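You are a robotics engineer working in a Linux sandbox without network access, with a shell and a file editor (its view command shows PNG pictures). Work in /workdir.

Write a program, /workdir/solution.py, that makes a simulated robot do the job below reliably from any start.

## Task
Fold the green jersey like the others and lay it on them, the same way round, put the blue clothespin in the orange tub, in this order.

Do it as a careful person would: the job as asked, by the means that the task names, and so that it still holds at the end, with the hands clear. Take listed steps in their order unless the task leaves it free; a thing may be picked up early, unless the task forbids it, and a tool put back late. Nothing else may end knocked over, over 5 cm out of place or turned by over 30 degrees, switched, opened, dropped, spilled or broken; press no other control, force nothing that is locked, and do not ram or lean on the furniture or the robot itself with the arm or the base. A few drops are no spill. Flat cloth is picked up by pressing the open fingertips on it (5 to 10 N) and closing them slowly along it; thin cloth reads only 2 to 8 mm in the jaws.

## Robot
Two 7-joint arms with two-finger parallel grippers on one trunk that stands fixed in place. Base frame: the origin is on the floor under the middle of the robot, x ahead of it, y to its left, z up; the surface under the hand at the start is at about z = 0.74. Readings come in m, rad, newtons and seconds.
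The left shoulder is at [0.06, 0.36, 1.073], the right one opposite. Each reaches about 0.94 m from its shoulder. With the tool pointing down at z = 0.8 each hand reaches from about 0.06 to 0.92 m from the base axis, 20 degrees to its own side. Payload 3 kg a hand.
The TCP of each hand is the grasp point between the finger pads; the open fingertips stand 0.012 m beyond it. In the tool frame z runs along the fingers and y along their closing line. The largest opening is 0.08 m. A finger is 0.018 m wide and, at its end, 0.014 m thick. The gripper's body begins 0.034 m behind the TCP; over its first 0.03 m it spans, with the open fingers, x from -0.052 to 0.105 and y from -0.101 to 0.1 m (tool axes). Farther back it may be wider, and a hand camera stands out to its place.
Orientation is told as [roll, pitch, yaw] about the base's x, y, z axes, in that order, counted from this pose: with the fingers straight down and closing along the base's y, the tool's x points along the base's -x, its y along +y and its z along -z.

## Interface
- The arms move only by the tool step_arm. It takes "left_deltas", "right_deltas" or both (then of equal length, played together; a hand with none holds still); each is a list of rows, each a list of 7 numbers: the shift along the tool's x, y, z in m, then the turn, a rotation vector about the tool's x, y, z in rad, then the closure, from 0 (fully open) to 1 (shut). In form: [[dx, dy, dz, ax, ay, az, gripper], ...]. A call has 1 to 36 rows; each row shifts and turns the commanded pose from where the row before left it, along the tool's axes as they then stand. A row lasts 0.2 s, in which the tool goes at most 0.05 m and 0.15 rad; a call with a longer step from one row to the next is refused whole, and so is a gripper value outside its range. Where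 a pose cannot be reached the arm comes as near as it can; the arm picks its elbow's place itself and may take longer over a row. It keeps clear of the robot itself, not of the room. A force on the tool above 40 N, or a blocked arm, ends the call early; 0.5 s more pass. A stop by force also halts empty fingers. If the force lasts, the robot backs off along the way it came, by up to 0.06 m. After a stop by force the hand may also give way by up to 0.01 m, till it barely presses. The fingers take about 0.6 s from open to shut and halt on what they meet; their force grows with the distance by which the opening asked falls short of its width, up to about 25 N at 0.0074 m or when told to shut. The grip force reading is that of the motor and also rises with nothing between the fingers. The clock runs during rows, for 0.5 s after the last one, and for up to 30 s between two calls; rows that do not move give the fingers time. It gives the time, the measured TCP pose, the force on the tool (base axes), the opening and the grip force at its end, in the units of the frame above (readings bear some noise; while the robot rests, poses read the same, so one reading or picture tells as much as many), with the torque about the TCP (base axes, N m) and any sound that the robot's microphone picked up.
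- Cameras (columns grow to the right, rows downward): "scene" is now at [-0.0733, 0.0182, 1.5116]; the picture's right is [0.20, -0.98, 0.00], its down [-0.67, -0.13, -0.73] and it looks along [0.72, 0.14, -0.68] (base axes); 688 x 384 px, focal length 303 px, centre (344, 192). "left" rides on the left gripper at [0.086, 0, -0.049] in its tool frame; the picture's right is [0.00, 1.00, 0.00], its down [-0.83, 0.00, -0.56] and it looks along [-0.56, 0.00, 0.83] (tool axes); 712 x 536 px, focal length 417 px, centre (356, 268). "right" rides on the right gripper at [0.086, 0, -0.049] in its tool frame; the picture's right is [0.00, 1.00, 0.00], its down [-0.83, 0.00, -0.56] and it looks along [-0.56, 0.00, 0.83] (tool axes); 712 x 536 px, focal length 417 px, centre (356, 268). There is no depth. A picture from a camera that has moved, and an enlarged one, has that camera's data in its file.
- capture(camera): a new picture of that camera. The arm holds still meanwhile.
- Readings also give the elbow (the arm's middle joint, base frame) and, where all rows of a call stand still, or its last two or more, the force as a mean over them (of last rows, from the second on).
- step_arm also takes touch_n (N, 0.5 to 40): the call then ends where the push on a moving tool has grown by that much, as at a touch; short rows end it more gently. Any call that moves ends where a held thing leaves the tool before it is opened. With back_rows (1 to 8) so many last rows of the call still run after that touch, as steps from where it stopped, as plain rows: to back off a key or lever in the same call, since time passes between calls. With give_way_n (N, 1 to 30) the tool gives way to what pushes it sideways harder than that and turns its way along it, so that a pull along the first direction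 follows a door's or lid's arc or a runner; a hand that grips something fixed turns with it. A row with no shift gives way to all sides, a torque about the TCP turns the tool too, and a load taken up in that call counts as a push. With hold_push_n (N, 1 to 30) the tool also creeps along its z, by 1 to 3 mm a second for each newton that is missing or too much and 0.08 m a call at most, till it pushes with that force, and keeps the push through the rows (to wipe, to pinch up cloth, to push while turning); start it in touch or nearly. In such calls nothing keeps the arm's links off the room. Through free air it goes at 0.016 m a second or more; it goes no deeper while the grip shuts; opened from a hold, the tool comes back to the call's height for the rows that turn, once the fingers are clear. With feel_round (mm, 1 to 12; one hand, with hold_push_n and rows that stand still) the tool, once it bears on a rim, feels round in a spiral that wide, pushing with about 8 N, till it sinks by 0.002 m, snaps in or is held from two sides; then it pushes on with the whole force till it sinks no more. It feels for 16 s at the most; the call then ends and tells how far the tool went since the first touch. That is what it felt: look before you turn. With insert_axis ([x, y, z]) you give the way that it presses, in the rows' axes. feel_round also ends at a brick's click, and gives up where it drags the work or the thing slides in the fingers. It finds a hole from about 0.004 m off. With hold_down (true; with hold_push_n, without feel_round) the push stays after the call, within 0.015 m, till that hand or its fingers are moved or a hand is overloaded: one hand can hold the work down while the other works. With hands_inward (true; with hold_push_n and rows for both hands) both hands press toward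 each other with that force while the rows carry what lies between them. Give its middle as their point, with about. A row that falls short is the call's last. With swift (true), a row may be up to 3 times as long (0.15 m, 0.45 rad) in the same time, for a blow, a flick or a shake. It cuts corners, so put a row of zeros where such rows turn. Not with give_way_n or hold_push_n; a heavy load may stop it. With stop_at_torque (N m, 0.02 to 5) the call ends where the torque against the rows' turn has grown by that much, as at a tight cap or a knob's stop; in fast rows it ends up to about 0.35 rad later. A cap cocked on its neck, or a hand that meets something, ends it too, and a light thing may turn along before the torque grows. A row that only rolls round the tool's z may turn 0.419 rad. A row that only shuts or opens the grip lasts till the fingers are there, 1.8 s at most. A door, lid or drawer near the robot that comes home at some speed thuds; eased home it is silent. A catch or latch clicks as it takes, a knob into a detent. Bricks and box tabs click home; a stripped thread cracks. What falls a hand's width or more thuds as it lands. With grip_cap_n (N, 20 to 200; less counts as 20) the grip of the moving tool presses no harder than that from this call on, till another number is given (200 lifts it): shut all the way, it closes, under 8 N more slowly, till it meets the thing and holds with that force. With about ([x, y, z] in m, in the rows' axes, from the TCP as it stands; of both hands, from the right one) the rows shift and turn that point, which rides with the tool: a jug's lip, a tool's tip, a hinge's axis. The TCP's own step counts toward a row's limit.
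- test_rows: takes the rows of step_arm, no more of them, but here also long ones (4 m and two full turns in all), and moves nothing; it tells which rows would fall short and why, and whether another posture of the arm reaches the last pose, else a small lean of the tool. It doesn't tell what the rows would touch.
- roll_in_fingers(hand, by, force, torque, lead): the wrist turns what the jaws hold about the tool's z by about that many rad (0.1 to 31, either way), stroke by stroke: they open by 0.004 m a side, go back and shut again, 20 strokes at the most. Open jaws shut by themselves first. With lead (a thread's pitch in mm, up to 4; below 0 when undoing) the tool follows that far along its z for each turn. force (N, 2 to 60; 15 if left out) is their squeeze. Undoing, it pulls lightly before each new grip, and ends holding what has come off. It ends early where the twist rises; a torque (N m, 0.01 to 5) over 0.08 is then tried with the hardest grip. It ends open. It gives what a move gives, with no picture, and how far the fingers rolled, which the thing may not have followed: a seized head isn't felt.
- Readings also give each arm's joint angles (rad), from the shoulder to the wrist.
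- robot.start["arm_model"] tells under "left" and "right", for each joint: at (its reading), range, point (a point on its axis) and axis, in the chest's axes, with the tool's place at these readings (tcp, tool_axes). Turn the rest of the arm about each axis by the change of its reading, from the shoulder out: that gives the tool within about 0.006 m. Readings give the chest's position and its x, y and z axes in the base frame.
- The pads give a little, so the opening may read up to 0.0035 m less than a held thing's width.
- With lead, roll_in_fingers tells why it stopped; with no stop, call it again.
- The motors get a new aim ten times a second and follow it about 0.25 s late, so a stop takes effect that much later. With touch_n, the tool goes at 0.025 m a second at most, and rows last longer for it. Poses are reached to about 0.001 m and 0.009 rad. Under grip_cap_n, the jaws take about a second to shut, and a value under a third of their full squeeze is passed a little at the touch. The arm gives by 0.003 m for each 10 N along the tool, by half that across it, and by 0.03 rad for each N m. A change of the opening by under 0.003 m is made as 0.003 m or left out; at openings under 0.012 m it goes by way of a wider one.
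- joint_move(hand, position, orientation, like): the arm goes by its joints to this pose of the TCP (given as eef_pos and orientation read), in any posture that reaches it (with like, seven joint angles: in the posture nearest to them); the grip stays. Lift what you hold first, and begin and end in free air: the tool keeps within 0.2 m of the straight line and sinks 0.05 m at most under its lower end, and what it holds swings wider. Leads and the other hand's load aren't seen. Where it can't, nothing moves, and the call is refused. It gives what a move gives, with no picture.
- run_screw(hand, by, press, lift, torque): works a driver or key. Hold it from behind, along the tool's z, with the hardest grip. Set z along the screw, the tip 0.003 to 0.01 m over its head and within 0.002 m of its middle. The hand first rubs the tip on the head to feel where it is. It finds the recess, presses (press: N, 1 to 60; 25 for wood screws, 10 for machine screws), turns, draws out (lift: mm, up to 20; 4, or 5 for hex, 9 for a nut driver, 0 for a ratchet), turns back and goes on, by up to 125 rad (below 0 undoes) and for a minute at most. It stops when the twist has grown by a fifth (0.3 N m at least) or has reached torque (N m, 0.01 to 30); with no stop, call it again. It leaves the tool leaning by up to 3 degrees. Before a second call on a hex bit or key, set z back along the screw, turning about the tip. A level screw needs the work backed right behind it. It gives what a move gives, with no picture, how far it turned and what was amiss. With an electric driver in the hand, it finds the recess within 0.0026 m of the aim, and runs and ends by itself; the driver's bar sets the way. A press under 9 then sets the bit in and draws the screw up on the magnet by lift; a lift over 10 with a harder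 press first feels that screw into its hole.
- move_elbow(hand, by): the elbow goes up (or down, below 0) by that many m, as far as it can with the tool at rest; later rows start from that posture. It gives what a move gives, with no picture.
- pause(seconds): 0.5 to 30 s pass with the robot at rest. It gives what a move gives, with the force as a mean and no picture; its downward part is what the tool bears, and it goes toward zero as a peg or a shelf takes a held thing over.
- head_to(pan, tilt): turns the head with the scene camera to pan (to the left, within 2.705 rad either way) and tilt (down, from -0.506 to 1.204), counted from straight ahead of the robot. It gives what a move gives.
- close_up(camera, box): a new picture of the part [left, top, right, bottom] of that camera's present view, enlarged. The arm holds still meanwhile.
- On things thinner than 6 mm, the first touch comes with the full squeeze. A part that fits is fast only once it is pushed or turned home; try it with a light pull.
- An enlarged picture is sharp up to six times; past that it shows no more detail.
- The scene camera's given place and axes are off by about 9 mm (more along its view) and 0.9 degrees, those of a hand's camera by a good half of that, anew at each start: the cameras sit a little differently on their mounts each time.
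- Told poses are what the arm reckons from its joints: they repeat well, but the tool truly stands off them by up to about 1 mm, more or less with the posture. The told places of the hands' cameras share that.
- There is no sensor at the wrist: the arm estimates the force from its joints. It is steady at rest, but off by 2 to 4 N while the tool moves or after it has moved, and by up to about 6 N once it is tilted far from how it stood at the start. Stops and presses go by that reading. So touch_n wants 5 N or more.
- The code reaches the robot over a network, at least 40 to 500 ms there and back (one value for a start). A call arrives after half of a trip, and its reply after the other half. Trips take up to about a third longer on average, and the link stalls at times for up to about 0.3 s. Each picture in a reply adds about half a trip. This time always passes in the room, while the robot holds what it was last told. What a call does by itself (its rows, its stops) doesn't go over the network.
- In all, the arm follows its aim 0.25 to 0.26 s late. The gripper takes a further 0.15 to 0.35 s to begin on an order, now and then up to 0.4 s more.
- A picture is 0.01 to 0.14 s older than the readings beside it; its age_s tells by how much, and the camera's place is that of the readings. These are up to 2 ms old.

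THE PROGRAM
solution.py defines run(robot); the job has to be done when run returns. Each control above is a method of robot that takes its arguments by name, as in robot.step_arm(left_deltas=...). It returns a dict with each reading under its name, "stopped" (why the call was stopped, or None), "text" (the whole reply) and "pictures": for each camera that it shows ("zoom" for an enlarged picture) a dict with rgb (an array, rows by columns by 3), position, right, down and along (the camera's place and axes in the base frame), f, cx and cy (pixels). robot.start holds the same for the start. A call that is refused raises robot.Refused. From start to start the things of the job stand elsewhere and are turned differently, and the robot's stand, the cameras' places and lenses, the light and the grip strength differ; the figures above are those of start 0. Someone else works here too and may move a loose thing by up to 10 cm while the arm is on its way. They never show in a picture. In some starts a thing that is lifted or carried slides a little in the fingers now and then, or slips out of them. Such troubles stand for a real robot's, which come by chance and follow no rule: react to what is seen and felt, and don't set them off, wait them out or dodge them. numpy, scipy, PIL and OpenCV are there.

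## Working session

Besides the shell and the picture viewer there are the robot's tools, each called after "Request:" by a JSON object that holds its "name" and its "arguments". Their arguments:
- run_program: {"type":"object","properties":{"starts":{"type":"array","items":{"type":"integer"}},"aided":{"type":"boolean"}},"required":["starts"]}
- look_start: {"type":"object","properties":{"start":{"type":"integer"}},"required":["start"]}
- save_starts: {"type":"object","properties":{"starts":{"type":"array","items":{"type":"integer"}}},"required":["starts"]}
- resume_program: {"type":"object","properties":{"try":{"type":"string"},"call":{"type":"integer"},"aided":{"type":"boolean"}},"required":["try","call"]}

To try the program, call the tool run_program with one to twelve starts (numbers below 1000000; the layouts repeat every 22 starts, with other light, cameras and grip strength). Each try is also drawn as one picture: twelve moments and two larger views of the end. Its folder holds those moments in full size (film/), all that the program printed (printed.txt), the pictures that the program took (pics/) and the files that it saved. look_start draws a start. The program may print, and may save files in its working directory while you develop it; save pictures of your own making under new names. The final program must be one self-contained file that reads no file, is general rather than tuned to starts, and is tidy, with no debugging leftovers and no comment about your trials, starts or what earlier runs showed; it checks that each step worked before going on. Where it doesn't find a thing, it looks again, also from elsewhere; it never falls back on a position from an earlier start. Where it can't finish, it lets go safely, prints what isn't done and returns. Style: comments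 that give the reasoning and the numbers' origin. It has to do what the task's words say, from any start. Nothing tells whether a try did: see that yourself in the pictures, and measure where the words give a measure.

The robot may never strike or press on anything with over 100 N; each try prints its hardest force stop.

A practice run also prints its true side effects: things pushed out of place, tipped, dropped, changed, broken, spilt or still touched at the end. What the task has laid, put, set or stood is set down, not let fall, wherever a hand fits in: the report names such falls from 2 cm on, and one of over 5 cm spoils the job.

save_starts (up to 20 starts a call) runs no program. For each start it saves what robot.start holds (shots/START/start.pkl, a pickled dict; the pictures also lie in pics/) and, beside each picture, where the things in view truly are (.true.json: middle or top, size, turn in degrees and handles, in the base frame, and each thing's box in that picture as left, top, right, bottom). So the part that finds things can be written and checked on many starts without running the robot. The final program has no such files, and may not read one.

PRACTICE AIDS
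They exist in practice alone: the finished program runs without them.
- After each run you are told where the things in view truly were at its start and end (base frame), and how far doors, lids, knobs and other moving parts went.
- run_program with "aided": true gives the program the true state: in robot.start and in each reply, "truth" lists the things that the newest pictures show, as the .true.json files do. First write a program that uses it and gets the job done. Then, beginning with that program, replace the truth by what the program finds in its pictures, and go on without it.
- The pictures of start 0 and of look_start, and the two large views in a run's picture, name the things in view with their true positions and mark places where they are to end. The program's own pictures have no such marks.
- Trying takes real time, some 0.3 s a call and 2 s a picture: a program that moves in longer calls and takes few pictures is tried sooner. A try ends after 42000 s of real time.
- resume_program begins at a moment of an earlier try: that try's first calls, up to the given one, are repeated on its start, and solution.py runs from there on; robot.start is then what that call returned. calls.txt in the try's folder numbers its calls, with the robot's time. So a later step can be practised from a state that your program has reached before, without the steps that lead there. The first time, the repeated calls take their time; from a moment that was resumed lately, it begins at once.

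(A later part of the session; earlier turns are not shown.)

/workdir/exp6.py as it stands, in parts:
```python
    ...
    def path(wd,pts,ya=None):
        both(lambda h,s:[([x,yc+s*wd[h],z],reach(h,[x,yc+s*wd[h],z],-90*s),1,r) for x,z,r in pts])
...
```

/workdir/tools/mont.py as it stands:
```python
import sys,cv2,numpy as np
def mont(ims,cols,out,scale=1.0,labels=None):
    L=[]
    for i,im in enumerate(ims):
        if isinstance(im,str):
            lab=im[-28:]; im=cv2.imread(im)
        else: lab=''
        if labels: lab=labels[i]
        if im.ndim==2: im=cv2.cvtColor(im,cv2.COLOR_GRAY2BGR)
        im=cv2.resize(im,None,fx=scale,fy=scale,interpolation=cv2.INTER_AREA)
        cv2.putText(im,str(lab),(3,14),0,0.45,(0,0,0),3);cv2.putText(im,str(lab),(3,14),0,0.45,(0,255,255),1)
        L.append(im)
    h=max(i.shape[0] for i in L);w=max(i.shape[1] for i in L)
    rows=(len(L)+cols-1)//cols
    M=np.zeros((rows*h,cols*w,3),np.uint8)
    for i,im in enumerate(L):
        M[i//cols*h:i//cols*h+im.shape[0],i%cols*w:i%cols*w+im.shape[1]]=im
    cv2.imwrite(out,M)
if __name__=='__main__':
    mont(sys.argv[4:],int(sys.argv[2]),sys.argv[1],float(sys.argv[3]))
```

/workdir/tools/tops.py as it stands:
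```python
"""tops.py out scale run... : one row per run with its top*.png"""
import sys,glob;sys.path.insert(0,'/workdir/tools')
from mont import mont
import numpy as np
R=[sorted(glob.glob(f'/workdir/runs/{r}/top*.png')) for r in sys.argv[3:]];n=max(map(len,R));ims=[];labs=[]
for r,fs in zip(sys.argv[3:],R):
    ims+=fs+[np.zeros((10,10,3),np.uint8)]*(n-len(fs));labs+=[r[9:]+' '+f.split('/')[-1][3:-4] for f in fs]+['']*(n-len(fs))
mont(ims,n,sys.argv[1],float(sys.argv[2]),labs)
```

```bash
cd /workdir && cut -c1-330 runs/006_start7/log.txt
```

```text
variant ('P2', 0.035, 'two', 'mid', 0)
#1 head_to real 4 t 1.4
#2 step_arm real 20 t 8.6 | l n21 [0.6491, 0.2234, 0.7809] F[-1.0, 0.8, 2.6] gap 0.0031 None []
#3 step_arm real 16 t 12.2 | l n12 [0.649, 0.3531, 0.8578] F[-1.4, -1.4, 1.2] gap 0.0301 None []
#4 step_arm real 17 t 17.4 | l n13 [0.7471, 0.2577, 0.7549] F[0.3, 0.8, 0.9] gap 0.0161 None []
#5 step_arm real 13 t 20.7 | l n11 [0.7462, 0.388, 0.8802] F[0.0, 0.7, -0.2] gap 0.0397 None []
#6 head_to real 3 t 21.9
#7 step_arm real 10 t 26.0 | r n16 [0.6605, -0.2998, 1.1197] F[0.1, -0.9, -0.4] gap 0.08 None []
#8 step_arm real 331 t 35.8 | l n18 [0.6918, -0.0151, 0.7547] F[-1.7, -0.5, 9.4] gap 0.004 None []
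#9 step_arm real 125 t 39.7 | l n16 [0.661, 0.0359, 1.4759] F[-1.1, 0.6, -0.9] gap 0.004 None []
#10 close_up real 5 t 39.7
   J {'own_corners': [[0.673, 0.005, 1.101], [0.662, 0.061, 0.944], [0.703, 0.026, 0.992], [0.652, 0.044, 1.465]], 'neck': [0.686, 0.104, 1.25], 'top_z': 1.49, 'lies_open': 0.12}
#11 capture real 9 t 39.7
   J {'own_corners': [[0.677, -0.011, 1.103], [0.655, 0.062, 0.943], [0.714, 0.006, 0.993], [0.652, 0.044, 1.465]], 'neck': [0.694, 0.098, 1.249], 'top_z': 1.49, 'lies_open': 0.13}
#12 step_arm real 55 t 42.2 | r n7 [0.6539, -0.0261, 0.9881] F[1.6, -1.2, 0.4] gap 0.0601 None []
#13 capture real 6 t 42.2
   J {'own_corners': [[0.685, -0.018, 1.103], [0.655, 0.046, 0.941], [0.724, 0.007, 0.993], [0.652, 0.045, 1.465]], 'neck': [0.684, 0.097, 1.247], 'top_z': 1.489, 'lies_open': 0.12}
#14 step_arm real 196 t 49.6 | r n6 [0.6546, 0.0541, 0.9592] F[0.8, -2.5, -0.7] gap 0.0034 None []
#15 step_arm real 159 t 52.6 | l n12 [0.721, 0.1857, 1.1413] F[-0.3, -0.2, 0.5] gap 0.004 | r n12 [0.7196, -0.3049, 1.1401] F[0.9, 0.6, -0.3] gap 0.0034 None []
#16 close_up real 9 t 52.6
   J {'own_corners': [[0.701, -0.118, 0.871], [0.719, -0.32, 1.137], [0.71, -0.198, 0.806], [0.722, 0.202, 1.143]], 'neck': [0.688, 0.065, 0.904], 'top_z': 1.16, 'lies_open': 0.19}
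#17 step_arm real 252 t 56.7 | l n15 [0.4605, 0.1858, 0.7996] F[-1.1, 0.3, 0.4] gap 0.004 | r n15 [0.4585, -0.3048, 0.8002] F[1.2, -1.3, 0.4] gap 0.0034 None []
#18 close_up real 12 t 56.7
   J {'own_corners': [[0.696, -0.108, 0.742], [0.458, -0.319, 0.798], [0.791, -0.183, 0.75], [0.462, 0.202, 0.801]], 'neck': [0.682, 0.081, 0.742], 'top_z': 0.821, 'lies_open': 0.59}
#19 step_arm real 113 t 58.8 | l n4 [0.4607, 0.1862, 0.8495] F[-0.4, -1.6, 0.0] gap 0.0298 None []
#20 step_arm real 111 t 60.9 | l n7 [0.6888, 0.1806, 1.0502] F[-1.6, -1.0, 1.3] gap 0.0797 None []
#21 capture real 10 t 60.9
   J {'own_corners': [[0.695, -0.107, 0.742], [0.459, -0.32, 0.798], [0.79, -0.182, 0.75], [0.502, 0.171, 0.644]], 'neck': [0.682, 0.082, 0.742], 'top_z': 0.821, 'lies_open': 0.57}
shoulder [ 0.74566391 -0.06818925] [ 0.78  -0.184] -140.44429658812024
#22 step_arm real 436 t 71.6 | l n17 [0.749, -0.0689, 0.7563] F[-0.8, 1.3, 8.2] gap 0.004 None []
#23 step_arm real 92 t 74.4 | l n7 [0.6193, 0.0187, 0.9962] F[-0.6, 0.1, -0.1] gap 0.004 | r n7 [0.5795, -0.2998, 1.0003] F[0.6, -1.2, -0.3] gap 0.0034 None []
#24 step_arm real 70 t 76.8 | l n8 [0.4701, 0.105, 1.2003] F[-0.3, 0.1, 0.4] gap 0.004 | r n8 [0.4691, -0.2787, 1.1999] F[0.9, 0.7, 0.5] gap 0.0034 None []
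#25 close_up real 6 t 76.8
   J {'own_corners': [[0.469, -0.294, 0.884], [0.469, -0.294, 1.197], [0.518, 0.063, 1.115], [0.478, 0.079, 0.783]], 'neck': [0.502, 0.165, 1.057], 'top_z': 1.222, 'lies_open': 0.11}
#26 step_arm real 225 t 82.4 | l n19 [0.8472, 0.1066, 0.7705] F[-1.1, 0.7, -0.1] gap 0.004 | r n19 [0.8457, -0.2782, 0.7687] F[0.3, -1.1, 0.1] gap 0.0034 None []
#27 close_up real 11 t 82.4
   J {'own_corners': [[0.535, -0.288, 0.742], [0.845, -0.293, 0.767], [0.827, 0.043, 0.741], [0.48, 0.086, 0.683]], 'neck': [0.714, 0.179, 0.742], 'top_z': 0.79, 'lies_open': 0.86}
#28 step_arm real 72 t 84.5 | l n4 [0.8463, 0.1062, 0.8198] F[-0.3, 1.1, 0.8] gap 0.0298 | r n4 [0.8451, -0.2779, 0.8174] F[0.9, -0.6, 1.5] gap 0.0304 None []
#29 step_arm real 11 t 87.3 | l n7 [0.6909, 0.1806, 1.0494] F[-2.1, 0.2, 0.4] gap 0.08 | r n7 [0.6904, -0.3004, 1.0499] F[0.3, -0.5, 1.6] gap 0.08 None []
#30 capture real 2 t 87.3
   J {'own_corners': [[0.535, -0.288, 0.742], [0.867, -0.29, 0.748], [0.827, 0.043, 0.741], [0.481, 0.086, 0.683]], 'neck': [0.713, 0.18, 0.742], 'top_z': 0.773, 'lies_open': 0.89}
#31 capture real 2 t 87.3
   J {'own_corners': [[0.535, -0.288, 0.742], [0.867, -0.29, 0.748], [0.827, 0.043, 0.741], [0.481, 0.086, 0.683]], 'neck': [0.713, 0.18, 0.742], 'top_z': 0.773, 'lies_open': 0.89}
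mountain [ 0.701 -0.289] [0.02557798 0.99967283] 0.00231267594971328 0.4706199640232479
#32 step_arm real 246 t 97.6 | l n15 [0.6104, 0.165, 0.7544] F[-0.3, 0.5, 8.7] gap 0.0031 | r n15 [0.601, -0.2709, 0.7545] F[-0.9, -0.7, 10.3] gap 0.0034 None []
#33 step_arm real 97 t 100.8 | l n12 [0.4718, 0.1552, 1.1575] F[-1.3, 0.3, -1.1] gap 0.0028 | r n12 [0.4695, -0.2835, 1.1569] F[0.6, -0.4, 0.6] gap 0.0031 None []
#34 close_up real 4 t 100.8
   J {'own_corners': [[0.458, -0.304, 1.112], [0.468, -0.293, 0.867], [0.484, 0.081, 0.784], [0.412, 0.074, 1.011]], 'neck': [0.474, 0.176, 1.051], 'top_z': 1.159, 'lies_open': 0.14}
#35 step_arm real 138 t 106.1 | l n18 [0.8595, 0.1549, 0.7681] F[-2.0, 0.5, -0.1] gap 0.0028 | r n18 [0.8599, -0.279, 0.7689] F[0.8, -0.6, 0.1] gap 0.0031 None []
#36 close_up real 7 t 106.1
   J {'own_corners': [[0.823, -0.3, 0.747], [0.598, -0.296, 0.751], [0.51, 0.084, 0.749], [0.718, 0.085, 0.753]], 'neck': [0.782, 0.178, 0.742], 'top_z': 0.77, 'lies_open': 0.76}
#37 step_arm real 50 t 108.3 | l n4 [0.8587, 0.1557, 0.8178] F[-0.9, 1.2, -0.7] gap 0.0298 | r n4 [0.8593, -0.2796, 0.8186] F[-1.4, -0.4, -0.2] gap 0.0301 None []
#38 step_arm real 7 t 111.1 | l n7 [0.6896, 0.1804, 1.0491] F[-1.8, 0.1, 0.4] gap 0.08 | r n7 [0.6906, -0.3013, 1.0492] F[-0.2, -1.6, -0.3] gap 0.0797 None []
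#39 capture real 2 t 111.1
   J {'own_corners': [[0.818, -0.298, 0.746], [0.598, -0.296, 0.751], [0.51, 0.084, 0.749], [0.717, 0.085, 0.752]], 'neck': [0.779, 0.179, 0.742], 'top_z': 0.762, 'lies_open': 0.77}
#40 capture real 2 t 111.1
   J {'own_corners': [[0.818, -0.298, 0.746], [0.598, -0.296, 0.751], [0.51, 0.084, 0.749], [0.717, 0.085, 0.752]], 'neck': [0.779, 0.179, 0.742], 'top_z': 0.762, 'lies_open': 0.77}
near corner [-0.27440898 -0.22809292] [-0.00697013  0.87039431]
flap {'right': array([-0.26240898, -0.21209292]), 'left': array([-0.33581252,  0.11132401])}
#41 step_arm real 221 t 122.1 | l n16 [0.5349, 0.0484, 0.7545] F[-2.9, -1.5, 8.5] gap 0.0037 | r n16 [0.6123, -0.2748, 0.7541] F[1.0, -0.1, 8.1] gap 0.0037 None []
#42 step_arm real 67 t 124.5 | l n8 [0.4072, 0.0482, 0.7695] F[0.1, 0.7, -0.5] gap 0.0037 | r n8 [0.4812, -0.275, 0.7689] F[1.1, -0.4, 1.7] gap 0.0037 None []
#43 step_arm real 89 t 128.0 | l n10 [0.6574, 0.0499, 0.773] F[-0.9, 1.5, 1.9] gap 0.0037 | r n10 [0.5866, -0.274, 0.773] F[1.6, 1.0, 0.1] gap 0.0037 None []
#44 close_up real 6 t 128.0
   J {'own_corners': [[0.675, -0.304, 0.746], [0.586, -0.29, 0.775], [0.631, 0.074, 0.763], [0.579, 0.074, 0.753]], 'neck': [0.64, 0.172, 0.742], 'top_z': 0.781, 'lies_open': 0.51}
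#45 step_arm real 59 t 130.9 | l n4 [0.658, 0.0503, 0.8229] F[-1.0, 0.9, 0.3] gap 0.0298 | r n4 [0.586, -0.2738, 0.8223] F[0.9, -0.7, 0.3] gap 0.0295 None []
#46 step_arm real 6 t 132.7 | l n6 [0.6894, 0.1802, 1.0497] F[0.3, 0.6, 0.6] gap 0.0797 | r n6 [0.6907, -0.2996, 1.0502] F[0.4, -0.9, 0.3] gap 0.08 None []
#47 capture real 2 t 132.7
   J {'own_corners': [[0.675, -0.304, 0.746], [0.625, -0.292, 0.759], [0.702, 0.076, 0.762], [0.579, 0.074, 0.753]], 'neck': [0.64, 0.172, 0.742], 'top_z': 0.763, 'lies_open': 0.51}
#48 capture real 2 t 132.7
   J {'own_corners': [[0.675, -0.304, 0.746], [0.625, -0.292, 0.759], [0.702, 0.076, 0.762], [0.579, 0.074, 0.753]], 'neck': [0.64, 0.172, 0.742], 'top_z': 0.763, 'lies_open': 0.51}
strip [ 0.63130769 -0.06      ] [-0.04342055  0.99905688] -0.23619826976271446 0.25633562090724427 0.09536728030373483
#49 step_arm real 8 t 136.9 | l n20 [0.6056, -0.156, 0.8843] F[-2.2, 0.1, 0.6] gap 0.0437 | r n20 [0.7049, -0.2813, 0.8644] F[-0.5, 0.2, 0.1] gap 0.0434 None ['left hand out of reach, approached as far as the arm can: row 9 (row 9: the arm would meet the other arm; short by 0.048 m and 0.087 rad)']
#50 step_arm real 10 t 140.5 | l n9 [0.6057, -0.1562, 0.8844] F[-0.7, 1.1, 0.1] gap 0.0 | r n9 [0.706, -0.2751, 0.8521] F[-0.2, -1.3, 1.5] gap 0.0 None ['left hand out of reach, approached as far as the arm can: row 1 (row 1: the arm would meet the other arm; short by 0.043 m and 0.0 rad)']
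#51 close_up real 2 t 140.5
   J {'own_corners': [[0.675, -0.304, 0.746], [0.625, -0.292, 0.759], [0.702, 0.076, 0.762], [0.579, 0.074, 0.753]], 'neck': [0.64, 0.172, 0.742], 'top_z': 0.763, 'lies_open': 0.51}
collar now 0.2564037721338198
#52 step_arm real 5 t 142.0 | l n14 [0.5862, -0.1617, 0.925] F[0.7, 0.7, 1.0] gap 0.0 | r n14 [0.7038, -0.2034, 0.9196] F[-0.8, -0.5, 0.1] gap 0.0 None ['left hand out of reach, approached as far as the arm can: row 3 (row 3: the arm would meet the other arm; short by 0.019 m and 0.0 rad)', 'right hand out of reach, approached a
#53 close_up real 2 t 142.0
   J {'own_corners': [[0.675, -0.304, 0.746], [0.625, -0.292, 0.759], [0.702, 0.076, 0.762], [0.579, 0.074, 0.753]], 'neck': [0.64, 0.172, 0.742], 'top_z': 0.763, 'lies_open': 0.51}
#54 step_arm real 5 t 143.9 | l n4 [0.5861, -0.162, 0.9308] F[-1.2, 0.8, 0.2] gap 0.0301 | r n4 [0.7035, -0.2037, 0.9448] F[1.3, -0.6, -0.7] gap 0.0301 None ['left hand out of reach, approached as far as the arm can: row 3 (row 3: the arm would meet the other arm; short by 0.019 m and 0.0 rad)']
#55 step_arm real 7 t 147.1 | l n9 [0.689, 0.1792, 1.0509] F[-0.2, 1.9, 0.2] gap 0.08 | r n9 [0.6902, -0.3002, 1.0501] F[-0.3, -0.4, 1.1] gap 0.08 None []
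#56 capture real 2 t 147.1
   J {'own_corners': [[0.675, -0.304, 0.746], [0.625, -0.292, 0.759], [0.702, 0.076, 0.762], [0.579, 0.074, 0.753]], 'neck': [0.64, 0.172, 0.742], 'top_z': 0.763, 'lies_open': 0.51}
#57 capture real 3 t 147.1
   J {'own_corners': [[0.675, -0.304, 0.746], [0.625, -0.292, 0.759], [0.702, 0.076, 0.762], [0.579, 0.074, 0.753]], 'neck': [0.64, 0.172, 0.742], 'top_z': 0.763, 'lies_open': 0.51}
bundle -0.23619826976271446 0.24087252587086916 -0.0010428616850235786 0.19546624770746274
#58 step_arm real 6 t 150.0 | l n7 [0.5004, 0.421, 1.0502] F[0.1, -0.7, 1.1] gap 0.08 None []
#59 step_arm real 196 t 161.2 | r n20 [0.6398, -0.2843, 0.7554] F[1.6, -1.3, 6.1] gap 0.0053 None []
#60 step_arm real 144 t 166.9 | r n25 [0.6604, -0.2507, 1.0675] F[0.6, -1.0, -0.6] gap 0.0047 None []
#61 close_up real 4 t 166.9
   J {'own_corners': [[0.672, -0.215, 1.068], [0.663, -0.27, 1.077], [0.701, -0.116, 0.761], [0.584, -0.156, 0.753]], 'neck': [0.612, -0.045, 0.742], 'top_z': 1.077, 'lies_open': 0.25}
#62 step_arm real 125 t 171.8 | r n20 [0.5881, -0.5316, 0.8008] F[2.9, -0.7, 3.4] gap 0.005 None []
#63 step_arm real 46 t 173.7 | r n4 [0.5881, -0.5323, 0.8495] F[2.0, -1.2, 0.9] gap 0.04 None []
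#64 step_arm real 19 t 176.3 | r n10 [0.5315, -0.508, 1.081] F[1.2, -0.5, -0.6] gap 0.08 None []
#65 capture real 2 t 176.3
   J {'own_corners': [[0.631, -0.501, 0.783], [0.576, -0.566, 0.787], [0.793, -0.322, 0.761], [0.681, -0.374, 0.755]], 'neck': [0.696, -0.264, 0.742], 'top_z': 0.827, 'lies_open': 0.33}
#66 step_arm real 8 t 179.4 | r n11 [0.6912, -0.6602, 1.0799] F[0.5, 0.2, 0.3] gap 0.08 None []
#67 capture real 2 t 179.4
   J {'own_corners': [[0.631, -0.501, 0.783], [0.576, -0.566, 0.787], [0.793, -0.322, 0.761], [0.681, -0.374, 0.755]], 'neck': [0.696, -0.264, 0.742], 'top_z': 0.827, 'lies_open': 0.33}
end 1798493256.543915
```

View /workdir/start0/pics/000_scene.png

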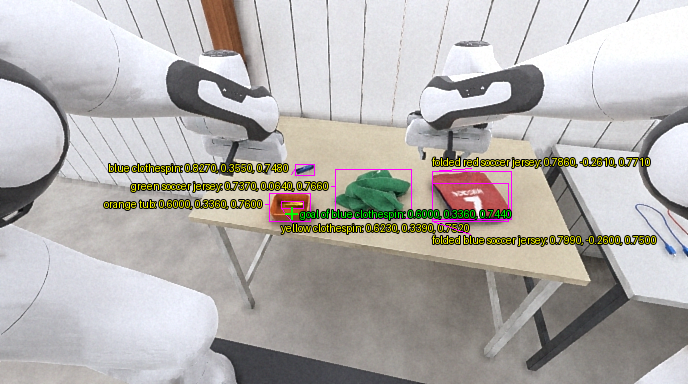

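```bash
cd /workdir && python3 tools/tops.py view/p2.png 0.85 006_start7 006_start29 006_start51 006_start73 && python3 tools/mont.py view/z7.png 4 0.55 runs/006_start51/pics/0[1-9]*_zoom.png && ls runs/006_start51/pics | tr '\n' ' '
```

```text
000_left.json 000_left.png 000_right.json 000_right.png 000_scene.json 000_scene.png 014_zoom.json 014_zoom.png 015_right.json 015_right.png 018_right.json 018_right.png 022_zoom.json 022_zoom.png 025_zoom.json 025_zoom.png 028_left.json 028_left.png 034_zoom.json 034_zoom.png 036_zoom.json 036_zoom.png 040_left.json 040_left.png 041_right.json 041_right.png 045_zoom.json 045_zoom.png 048_zoom.json 048_zoom.png 051_left.json 051_left.png 052_right.json 052_right.png 058_zoom.json 058_zoom.png 062_left.json 062_left.png 063_right.json 063_right.png 068_zoom.json 068_zoom.png 072_left.json 072_left.png 073_right.json 073_right.png 078_zoom.json 078_zoom.png 083_right.json 083_right.png 086_right.json 086_right.png 
```

View /workdir/view/p2.png

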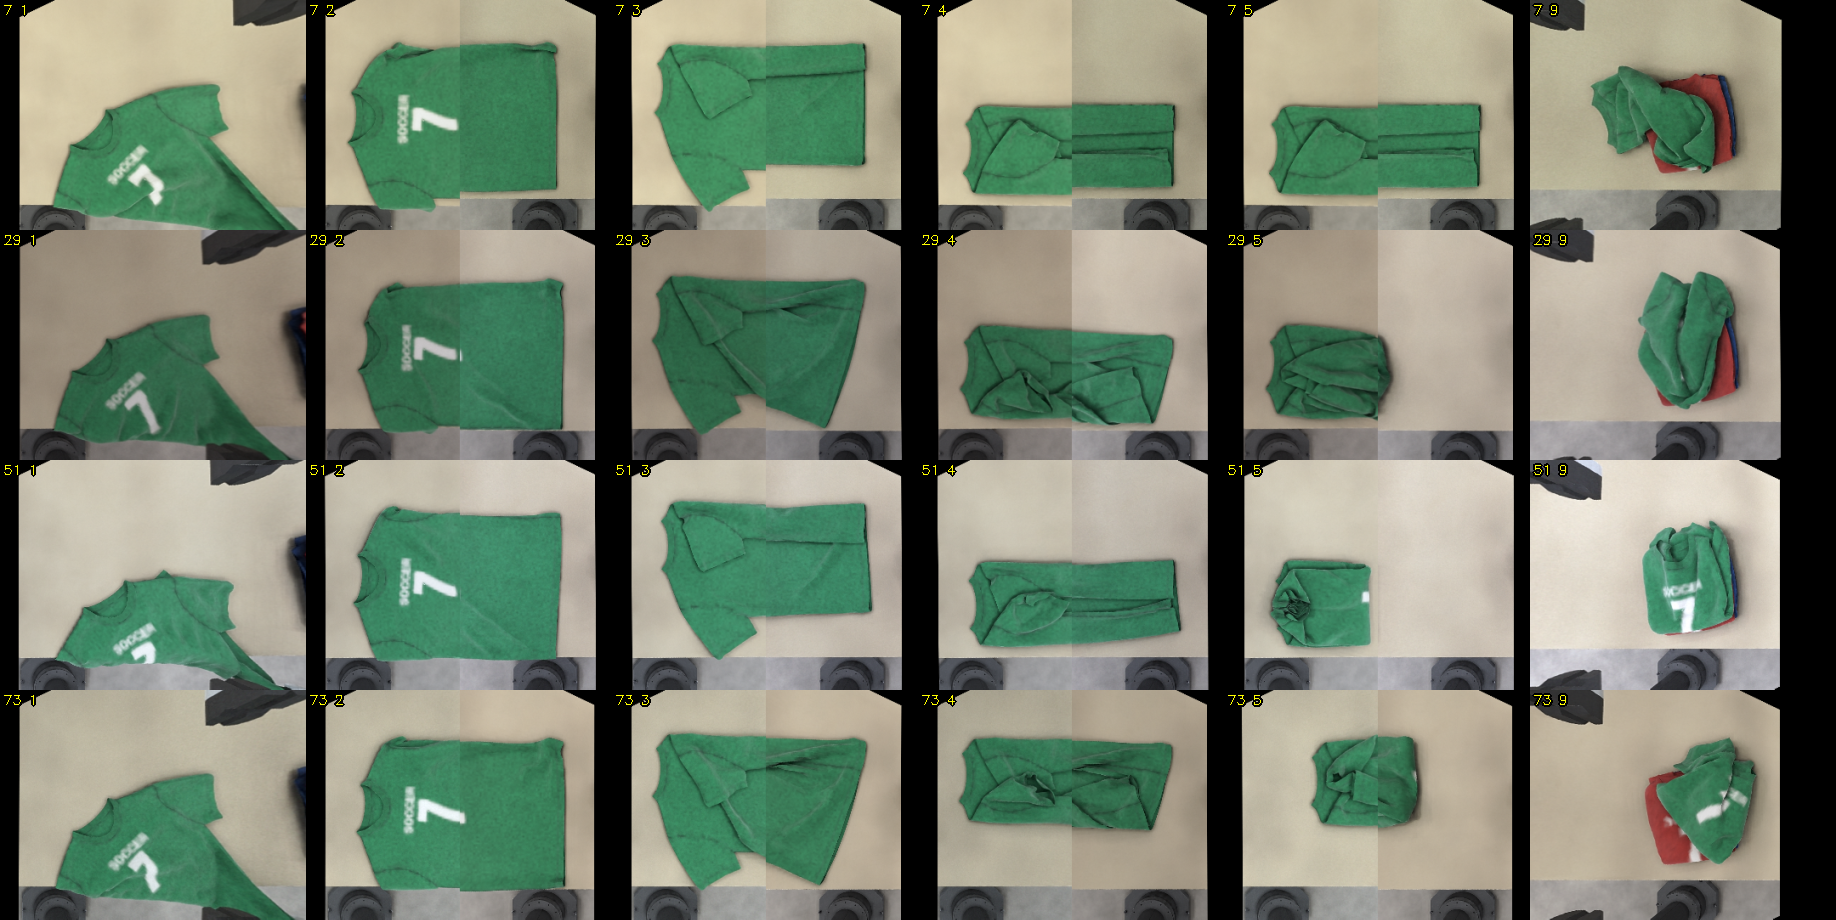

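View /workdir/view/z7.png

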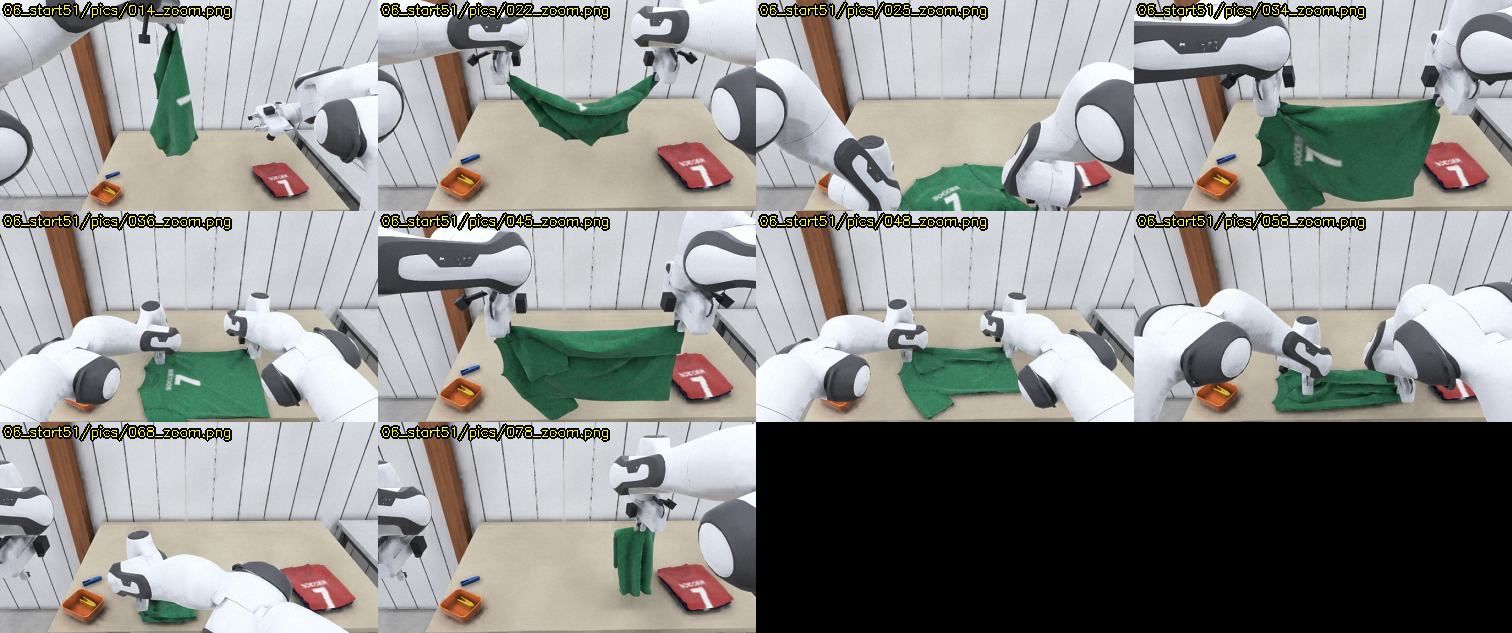

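```bash
cd /workdir && ls runs/006_start183/pics/*.png | tail -6; python3 - <<'E'
import sys,glob;sys.path.insert(0,'/workdir');sys.path.insert(0,'/workdir/tools')
from lib import *
from mont import mont
ims=[]
for r in('006_start183','006_start51'):
    fs=sorted(glob.glob(f'runs/{r}/pics/*.png'))
    t=cv2.imread(f'runs/{r}/top5.png');ims.append(cv2.resize(t,(480,360)))
    z=cv2.imread(fs[-3]);h,w=z.shape[:2];ims.append(cv2.resize(z[int(h*.3):,int(w*.5):int(w*.5)+int(h*.7*4/3)],(480,360)))
    for f in fs[-2:]: ims.append(cv2.resize(cv2.imread(f),(480,360),interpolation=cv2.INTER_AREA))
mont(ims,4,'view/a.png')
E
```

```text
runs/006_start183/pics/061_zoom.png
runs/006_start183/pics/065_left.png
runs/006_start183/pics/066_right.png
runs/006_start183/pics/072_zoom.png
runs/006_start183/pics/077_right.png
runs/006_start183/pics/079_right.png[ WARN:0@0.025] global loadsave.cpp:275 findDecoder imread_('runs/006_start183/top5.png'): can't open/read file: check file path/integrity
Traceback (most recent call last):
  File "<stdin>", line 7, in <module>
cv2.error: OpenCV(4.12.0) /io/opencv/modules/imgproc/src/resize.cpp:4208: error: (-215:Assertion failed) !ssize.empty() in function 'resize'
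```

View /workdir/view/a.png

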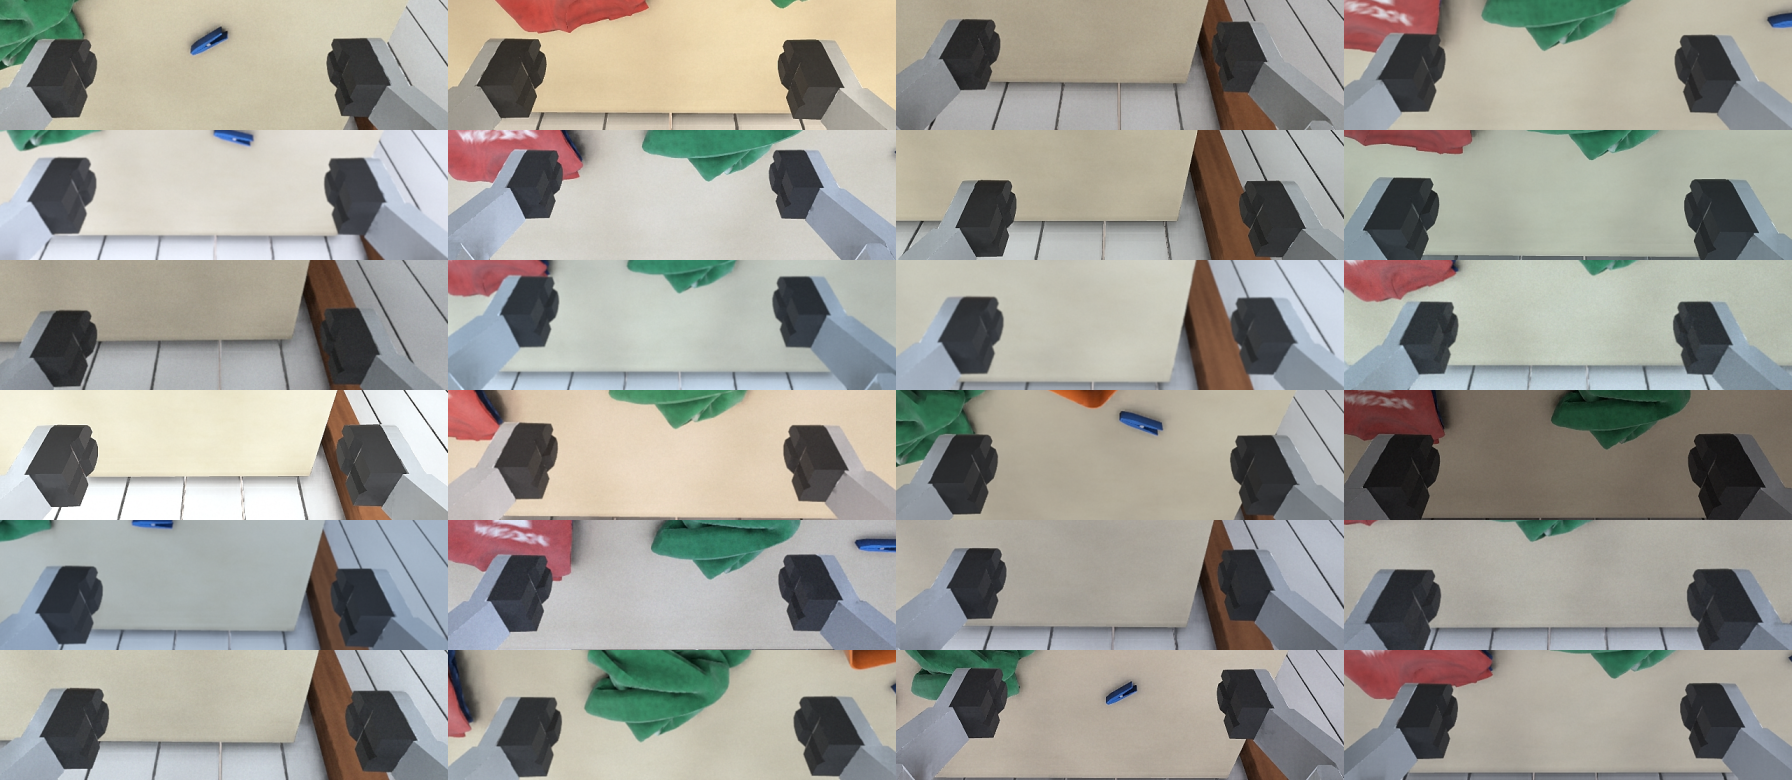

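```bash
cd /workdir && python3 - <<'E'
import sys,glob;sys.path.insert(0,'/workdir');sys.path.insert(0,'/workdir/tools')
from lib import *
from mont import mont
ims=[]
for r in('006_start183','006_start51'):
    fs=sorted(glob.glob(f'runs/{r}/pics/*.png'))
    t=cv2.imread(sorted(glob.glob(f'runs/{r}/top*.png'))[-2]);ims.append(cv2.resize(t,(440,330)))
    z=cv2.imread(fs[-3]);h,w=z.shape[:2];ims.append(cv2.resize(z[int(h*.3):,int(w*.5):int(w*.5)+int(h*.7*4/3)],(440,330)))
    for f in fs[-2:]: ims.append(cv2.resize(cv2.imread(f)[60:420,116:596],(440,330),interpolation=cv2.INTER_AREA))
mont(ims,4,'view/b.png')
E
```

```text
(no output)
```

View /workdir/view/b.png

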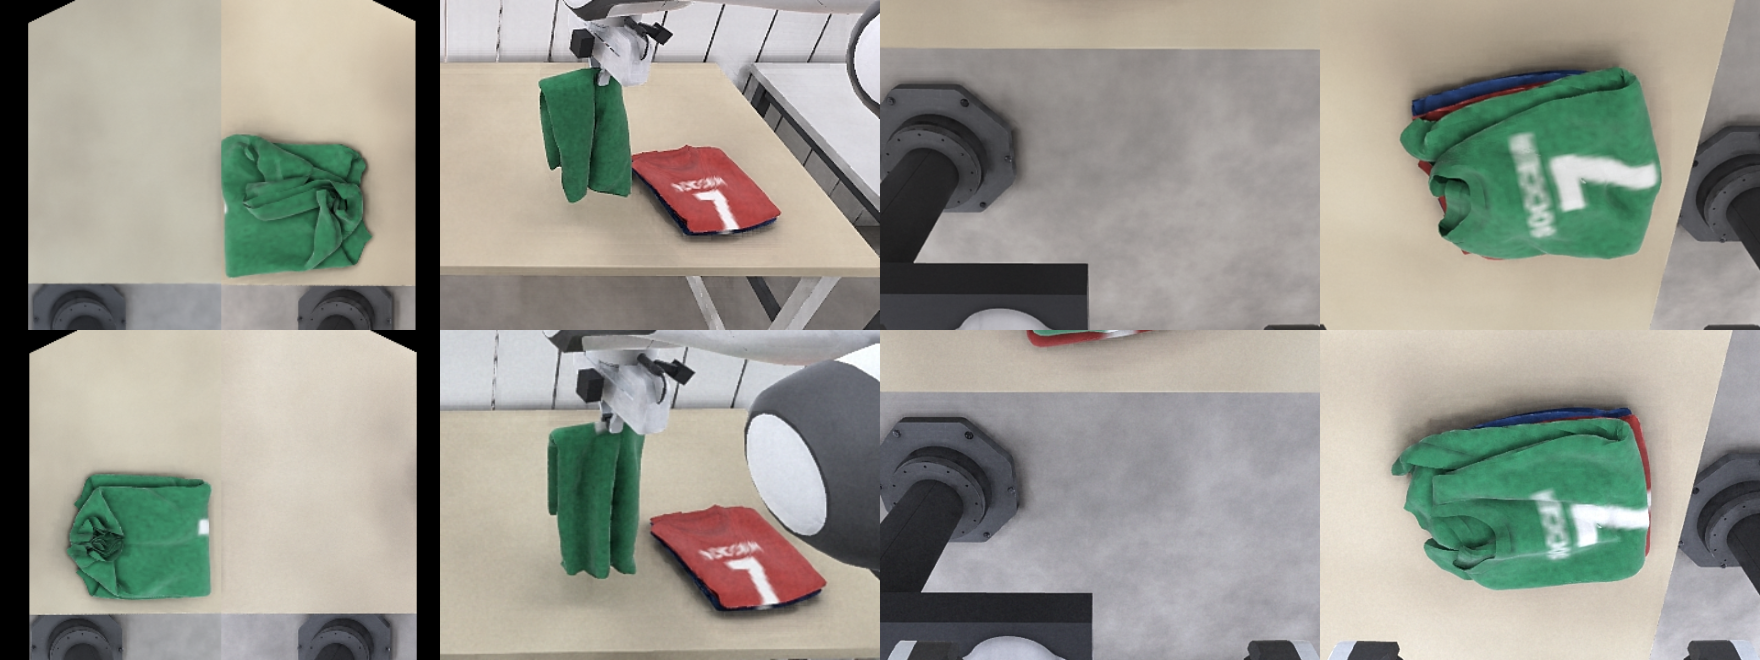

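```bash
cd /workdir && cat solution.py; for r in runs/007_start*; do echo $r; grep -v '^   J' $r/log.txt | cut -c1-260 | grep -E "variant|reach|every" | cut -c1-200 | head -5; done | head -70
```

```text
import sys,re;sys.path.insert(0,'/workdir')
from lib import *
def rows(p,R,W):
    out=[]
    for q,Q in W: out.append([*map(float,R.T@(A(q)-p)),*map(float,m2rv(R.T@Q)),0.5]);p,R=A(q),Q
    return out
def run(robot):
    b=Bot(robot);n=int(os.getcwd().split('start')[-1]);i=(n-7)//22
    yh=[-0.33,-0.28,-0.2,-0.1][i%4];mode=i//4
    ry=[180,0,180][mode];lr=[180,180,0][mode]
    b.go(left=[([0.5,0.25,1.0],ori(-90 if lr else 0),0.5),([0.48,0.15,0.95],lean(-179.9 if lr else 0,25,0),0.5)],right=[([0.65,-0.36,1.0],ori(90 if ry else 0),0.5),([0.7,-0.36,0.95],ori(ry-0.1),0.5)])
    for lt in (20,35,50):
        res=[]
        for lh in (0,-20,-40):
          for rt in (0,20):
            L=lean(lh-lr,lt,lh);Rr=lean(ry-20,rt,-20) if rt else ori(ry)
            WL=[(b.pose('left')[0],L),([0.535,yh,0.82],L),([0.535,yh,0.752],L),([0.535,yh+0.01,0.95],L)];WR=[([0.725,yh,0.82],Rr),([0.725,yh,0.82],Rr),([0.725,yh,0.752],Rr),([0.725,yh+0.01,0.95],Rr)]
            for dy,z in((0.1,0.96),(0.2,0.9),(0.33,0.775)):
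                WL.append(([0.535,yh+dy,z],L));WR.append(([0.725,yh+dy,z],reach('right',[0.725,yh+0.33,0.775],ry)))
            t=robot.test_rows(left_deltas=rows(*b.pose('left'),WL),right_deltas=rows(*b.pose('right'),WR))['text']
            b.log(yh,mode,lt,lh,rt,t.replace('\n',' ')[:600])
runs/007_start117
-0.28 1 20 0 0 left hand would fall short: row 4, 5, 6 (row 4: the arm would meet the other arm; short by 0.014 m and 0.0 rad; another posture of the arm reaches the last pose)
-0.28 1 20 0 20 left hand would fall short: row 2, 3 (row 2: the arm would meet the other arm; short by 0.136 m and 0.0 rad; another posture of the arm reaches the last pose) right hand would fall sho
-0.28 1 20 -20 0 left hand would fall short: row 4, 5, 6 (row 4: the arm would meet the other arm; short by 0.015 m and 0.0 rad; another posture of the arm reaches the last pose)
-0.28 1 20 -20 20 left hand would fall short: row 2, 3 (row 2: the arm would meet the other arm; short by 0.082 m and 0.0 rad; another posture of the arm reaches the last pose) right hand would fall s
-0.28 1 20 -40 0 left hand would fall short: row 4, 5 (row 4: the arm would meet the other arm; short by 0.039 m and 0.0 rad; another posture of the arm reaches the last pose)
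runs/007_start139
-0.2 1 20 0 0 left hand would fall short: row 4, 5 (row 4: the arm would meet the other arm; short by 0.026 m and 0.0 rad; another posture of the arm reaches the last pose)
-0.2 1 20 0 20 left hand would fall short: row 2, 3 (row 2: the arm would meet the other arm; short by 0.127 m and 0.0 rad; another posture of the arm reaches the last pose) right hand would fall shor
-0.2 1 20 -20 0 left hand would fall short: row 4, 5 (row 4: the arm would meet the other arm; short by 0.026 m and 0.0 rad; another posture of the arm reaches the last pose)
-0.2 1 20 -20 20 left hand would fall short: row 2, 3, 4 (row 2: the arm would meet the other arm; short by 0.091 m and 0.0 rad; another posture of the arm reaches the last pose) right hand would fall
-0.2 1 20 -40 0 left hand would fall short: row 4, 5 (row 4: the arm would meet the other arm; short by 0.039 m and 0.0 rad; another posture of the arm reaches the last pose)
runs/007_start161
-0.1 1 20 0 0 right hand would fall short: row 5, 6, 7 (row 5: the arm would meet the other arm; short by 0.072 m and 1.169 rad; another posture of the arm reaches the last pose)
-0.1 1 20 0 20 left hand would fall short: row 2, 3 (row 2: the arm would meet the other arm; short by 0.123 m and 0.0 rad; another posture of the arm reaches the last pose) right hand would fall shor
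-0.1 1 20 -20 0 right hand would fall short: row 5, 6, 7 (row 5: joint 2, 5 at its end (1 is at the shoulder); short by 0.006 m and 0.105 rad; another posture of the arm reaches the last pose)
-0.1 1 20 -20 20 left hand would fall short: row 2, 3 (row 2: the arm would meet the other arm; short by 0.072 m and 0.0 rad; another posture of the arm reaches the last pose) right hand would fall sh
-0.1 1 20 -40 0 right hand would fall short: row 5, 6, 7 (row 5: the arm would meet the other arm; short by 0.036 m and 0.576 rad; another posture of the arm reaches the last pose)
runs/007_start183
-0.33 2 20 0 0 left hand would fall short: row 3, 5, 6 (row 3: the arm is stretched; short by 0.031 m and 0.0 rad; another posture of the arm reaches the last pose) right hand would fall short: row 6 
-0.33 2 20 0 20 left hand would fall short: row 2, 3 (row 2: the arm would meet the other arm; short by 0.159 m and 0.0 rad; another posture of the arm reaches the last pose) right hand would fall sho
-0.33 2 20 -20 0 left hand would fall short: row 4, 5, 6 (row 4: the arm would meet the other arm; short by 0.015 m and 0.0 rad; another posture of the arm reaches the last pose)
-0.33 2 20 -20 20 left hand would fall short: row 2, 3 (row 2: the arm would meet the other arm; short by 0.13 m and 0.0 rad; another posture of the arm reaches the last pose) right hand would fall sh
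-0.33 2 20 -40 0 left hand would fall short: row 4, 5 (row 4: the arm would meet the other arm; short by 0.028 m and 0.0 rad; another posture of the arm reaches the last pose)
runs/007_start205
-0.28 2 20 0 0 left hand would fall short: row 2, 3 (row 2: the arm would meet the other arm; short by 0.131 m and 0.0 rad; another posture of the arm reaches the last pose) right hand would fall shor
-0.28 2 20 0 20 left hand would fall short: row 2, 3 (row 2: the arm would meet the other arm; short by 0.097 m and 0.0 rad; another posture of the arm reaches the last pose) right hand would fall sho
-0.28 2 20 -20 0 left hand would fall short: row 4, 5 (row 4: the arm would meet the other arm; short by 0.015 m and 0.0 rad; another posture of the arm reaches the last pose)
-0.28 2 20 -20 20 left hand would fall short: row 2, 3 (row 2: the arm would meet the other arm; short by 0.129 m and 0.0 rad; another posture of the arm reaches the last pose) right hand would fall s
-0.28 2 20 -40 0 left hand would fall short: row 4, 5 (row 4: the arm would meet the other arm; short by 0.028 m and 0.0 rad; another posture of the arm reaches the last pose)
runs/007_start29
-0.28 0 20 0 0 left hand would fall short: row 4, 5, 6 (row 4: the arm would meet the other arm; short by 0.003 m and 0.0 rad; another posture of the arm reaches the last pose)
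-0.28 0 20 0 20 left hand would fall short: row 2, 3 (row 2: the arm would meet the other arm; short by 0.125 m and 0.0 rad; another posture of the arm reaches the last pose) right hand would fall sho
-0.28 0 20 -20 0 left hand would fall short: row 4, 5, 6 (row 4: the arm would meet the other arm; short by 0.015 m and 0.0 rad; another posture of the arm reaches the last pose)
-0.28 0 20 -20 20 left hand would fall short: row 2, 3 (row 2: the arm would meet the other arm; short by 0.085 m and 0.0 rad; another posture of the arm reaches the last pose) right hand would fall s
-0.28 0 20 -40 0 left hand would fall short: row 4, 5 (row 4: the arm would meet the other arm; short by 0.028 m and 0.0 rad; another posture of the arm reaches the last pose)
runs/007_start51
-0.2 0 20 0 0 left hand would fall short: row 4, 5 (row 4: the arm would meet the other arm; short by 0.017 m and 0.0 rad; another posture of the arm reaches the last pose)
-0.2 0 20 0 20 left hand would fall short: row 2, 3 (row 2: the arm would meet the other arm; short by 0.119 m and 0.0 rad; another posture of the arm reaches the last pose) right hand would fall shor
-0.2 0 20 -20 0 left hand would fall short: row 4, 5 (row 4: the arm would meet the other arm; short by 0.017 m and 0.0 rad; another posture of the arm reaches the last pose)
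-0.2 0 20 -20 20 left hand would fall short: row 2, 3 (row 2: the arm would meet the other arm; short by 0.14 m and 0.0 rad; another posture of the arm reaches the last pose)
-0.2 0 20 -40 0 left hand would fall short: row 4, 5 (row 4: the arm would meet the other arm; short by 0.017 m and 0.0 rad; another posture of the arm reaches the last pose)
runs/007_start7
-0.33 0 20 0 0 left hand would fall short: row 3, 5, 6 (row 3: the arm is stretched; short by 0.034 m and 0.0 rad; another posture of the arm reaches the last pose) right hand would fall short: row 6 
-0.33 0 20 0 20 left hand would fall short: row 2, 3 (row 2: the arm would meet the other arm; short by 0.129 m and 0.0 rad; another posture of the arm reaches the last pose) right hand would fall sho
-0.33 0 20 -20 0 left hand would fall short: row 4, 5, 6 (row 4: the arm would meet the other arm; short by 0.014 m and 0.0 rad; another posture of the arm reaches the last pose) right hand would fall
-0.33 0 20 -20 20 left hand would fall short: row 2, 3 (row 2: the arm would meet the other arm; short by 0.101 m and 0.0 rad; another posture of the arm reaches the last pose) right hand would fall s
-0.33 0 20 -40 0 left hand would fall short: row 4, 5 (row 4: the arm would meet the other arm; short by 0.04 m and 0.0 rad; another posture of the arm reaches the last pose)
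runs/007_start73
-0.1 0 20 0 0 right hand would fall short: row 5, 6, 7 (row 5: joint 2, 5 at its end (1 is at the shoulder); short by 0.006 m and 0.105 rad; another posture of the arm reaches the last pose)
-0.1 0 20 0 20 left hand would fall short: row 2, 3 (row 2: the arm would meet the other arm; short by 0.105 m and 0.0 rad; another posture of the arm reaches the last pose) right hand would fall shor
-0.1 0 20 -20 0 right hand would fall short: row 5, 6, 7 (row 5: joint 2, 5 at its end (1 is at the shoulder); short by 0.006 m and 0.105 rad; another posture of the arm reaches the last pose)
-0.1 0 20 -20 20 left hand would fall short: row 2, 3 (row 2: the arm would meet the other arm; short by 0.05 m and 0.0 rad; another posture of the arm reaches the last pose) right hand would fall sho
-0.1 0 20 -40 0 right hand would fall short: row 5, 6, 7 (row 5: the arm would meet the other arm; short by 0.043 m and 0.698 rad; another posture of the arm reaches the last pose)
runs/007_start95
-0.33 1 20 0 0 left hand would fall short: row 3, 5 (row 3: the arm is stretched; short by 0.034 m and 0.0 rad; another posture of the arm reaches the last pose) right hand would fall short: row 6 (ro
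-0.33 1 20 0 20 left hand would fall short: row 2, 3 (row 2: the arm would meet the other arm; short by 0.141 m and 0.0 rad; another posture of the arm reaches the last pose) right hand would fall sho
-0.33 1 20 -20 0 left hand would fall short: row 5, 6 (row 5: the arm would meet the other arm; short by 0.078 m and 0.0 rad; another posture of the arm reaches the last pose)
-0.33 1 20 -20 20 left hand would fall short: row 2, 3 (row 2: the arm would meet the other arm; short by 0.074 m and 0.0 rad; another posture of the arm reaches the last pose) right hand would fall s
-0.33 1 20 -40 0 left hand would fall short: row 4, 5, 6 (row 4: the arm would meet the other arm; short by 0.017 m and 0.0 rad; another posture of the arm reaches the last pose)
```

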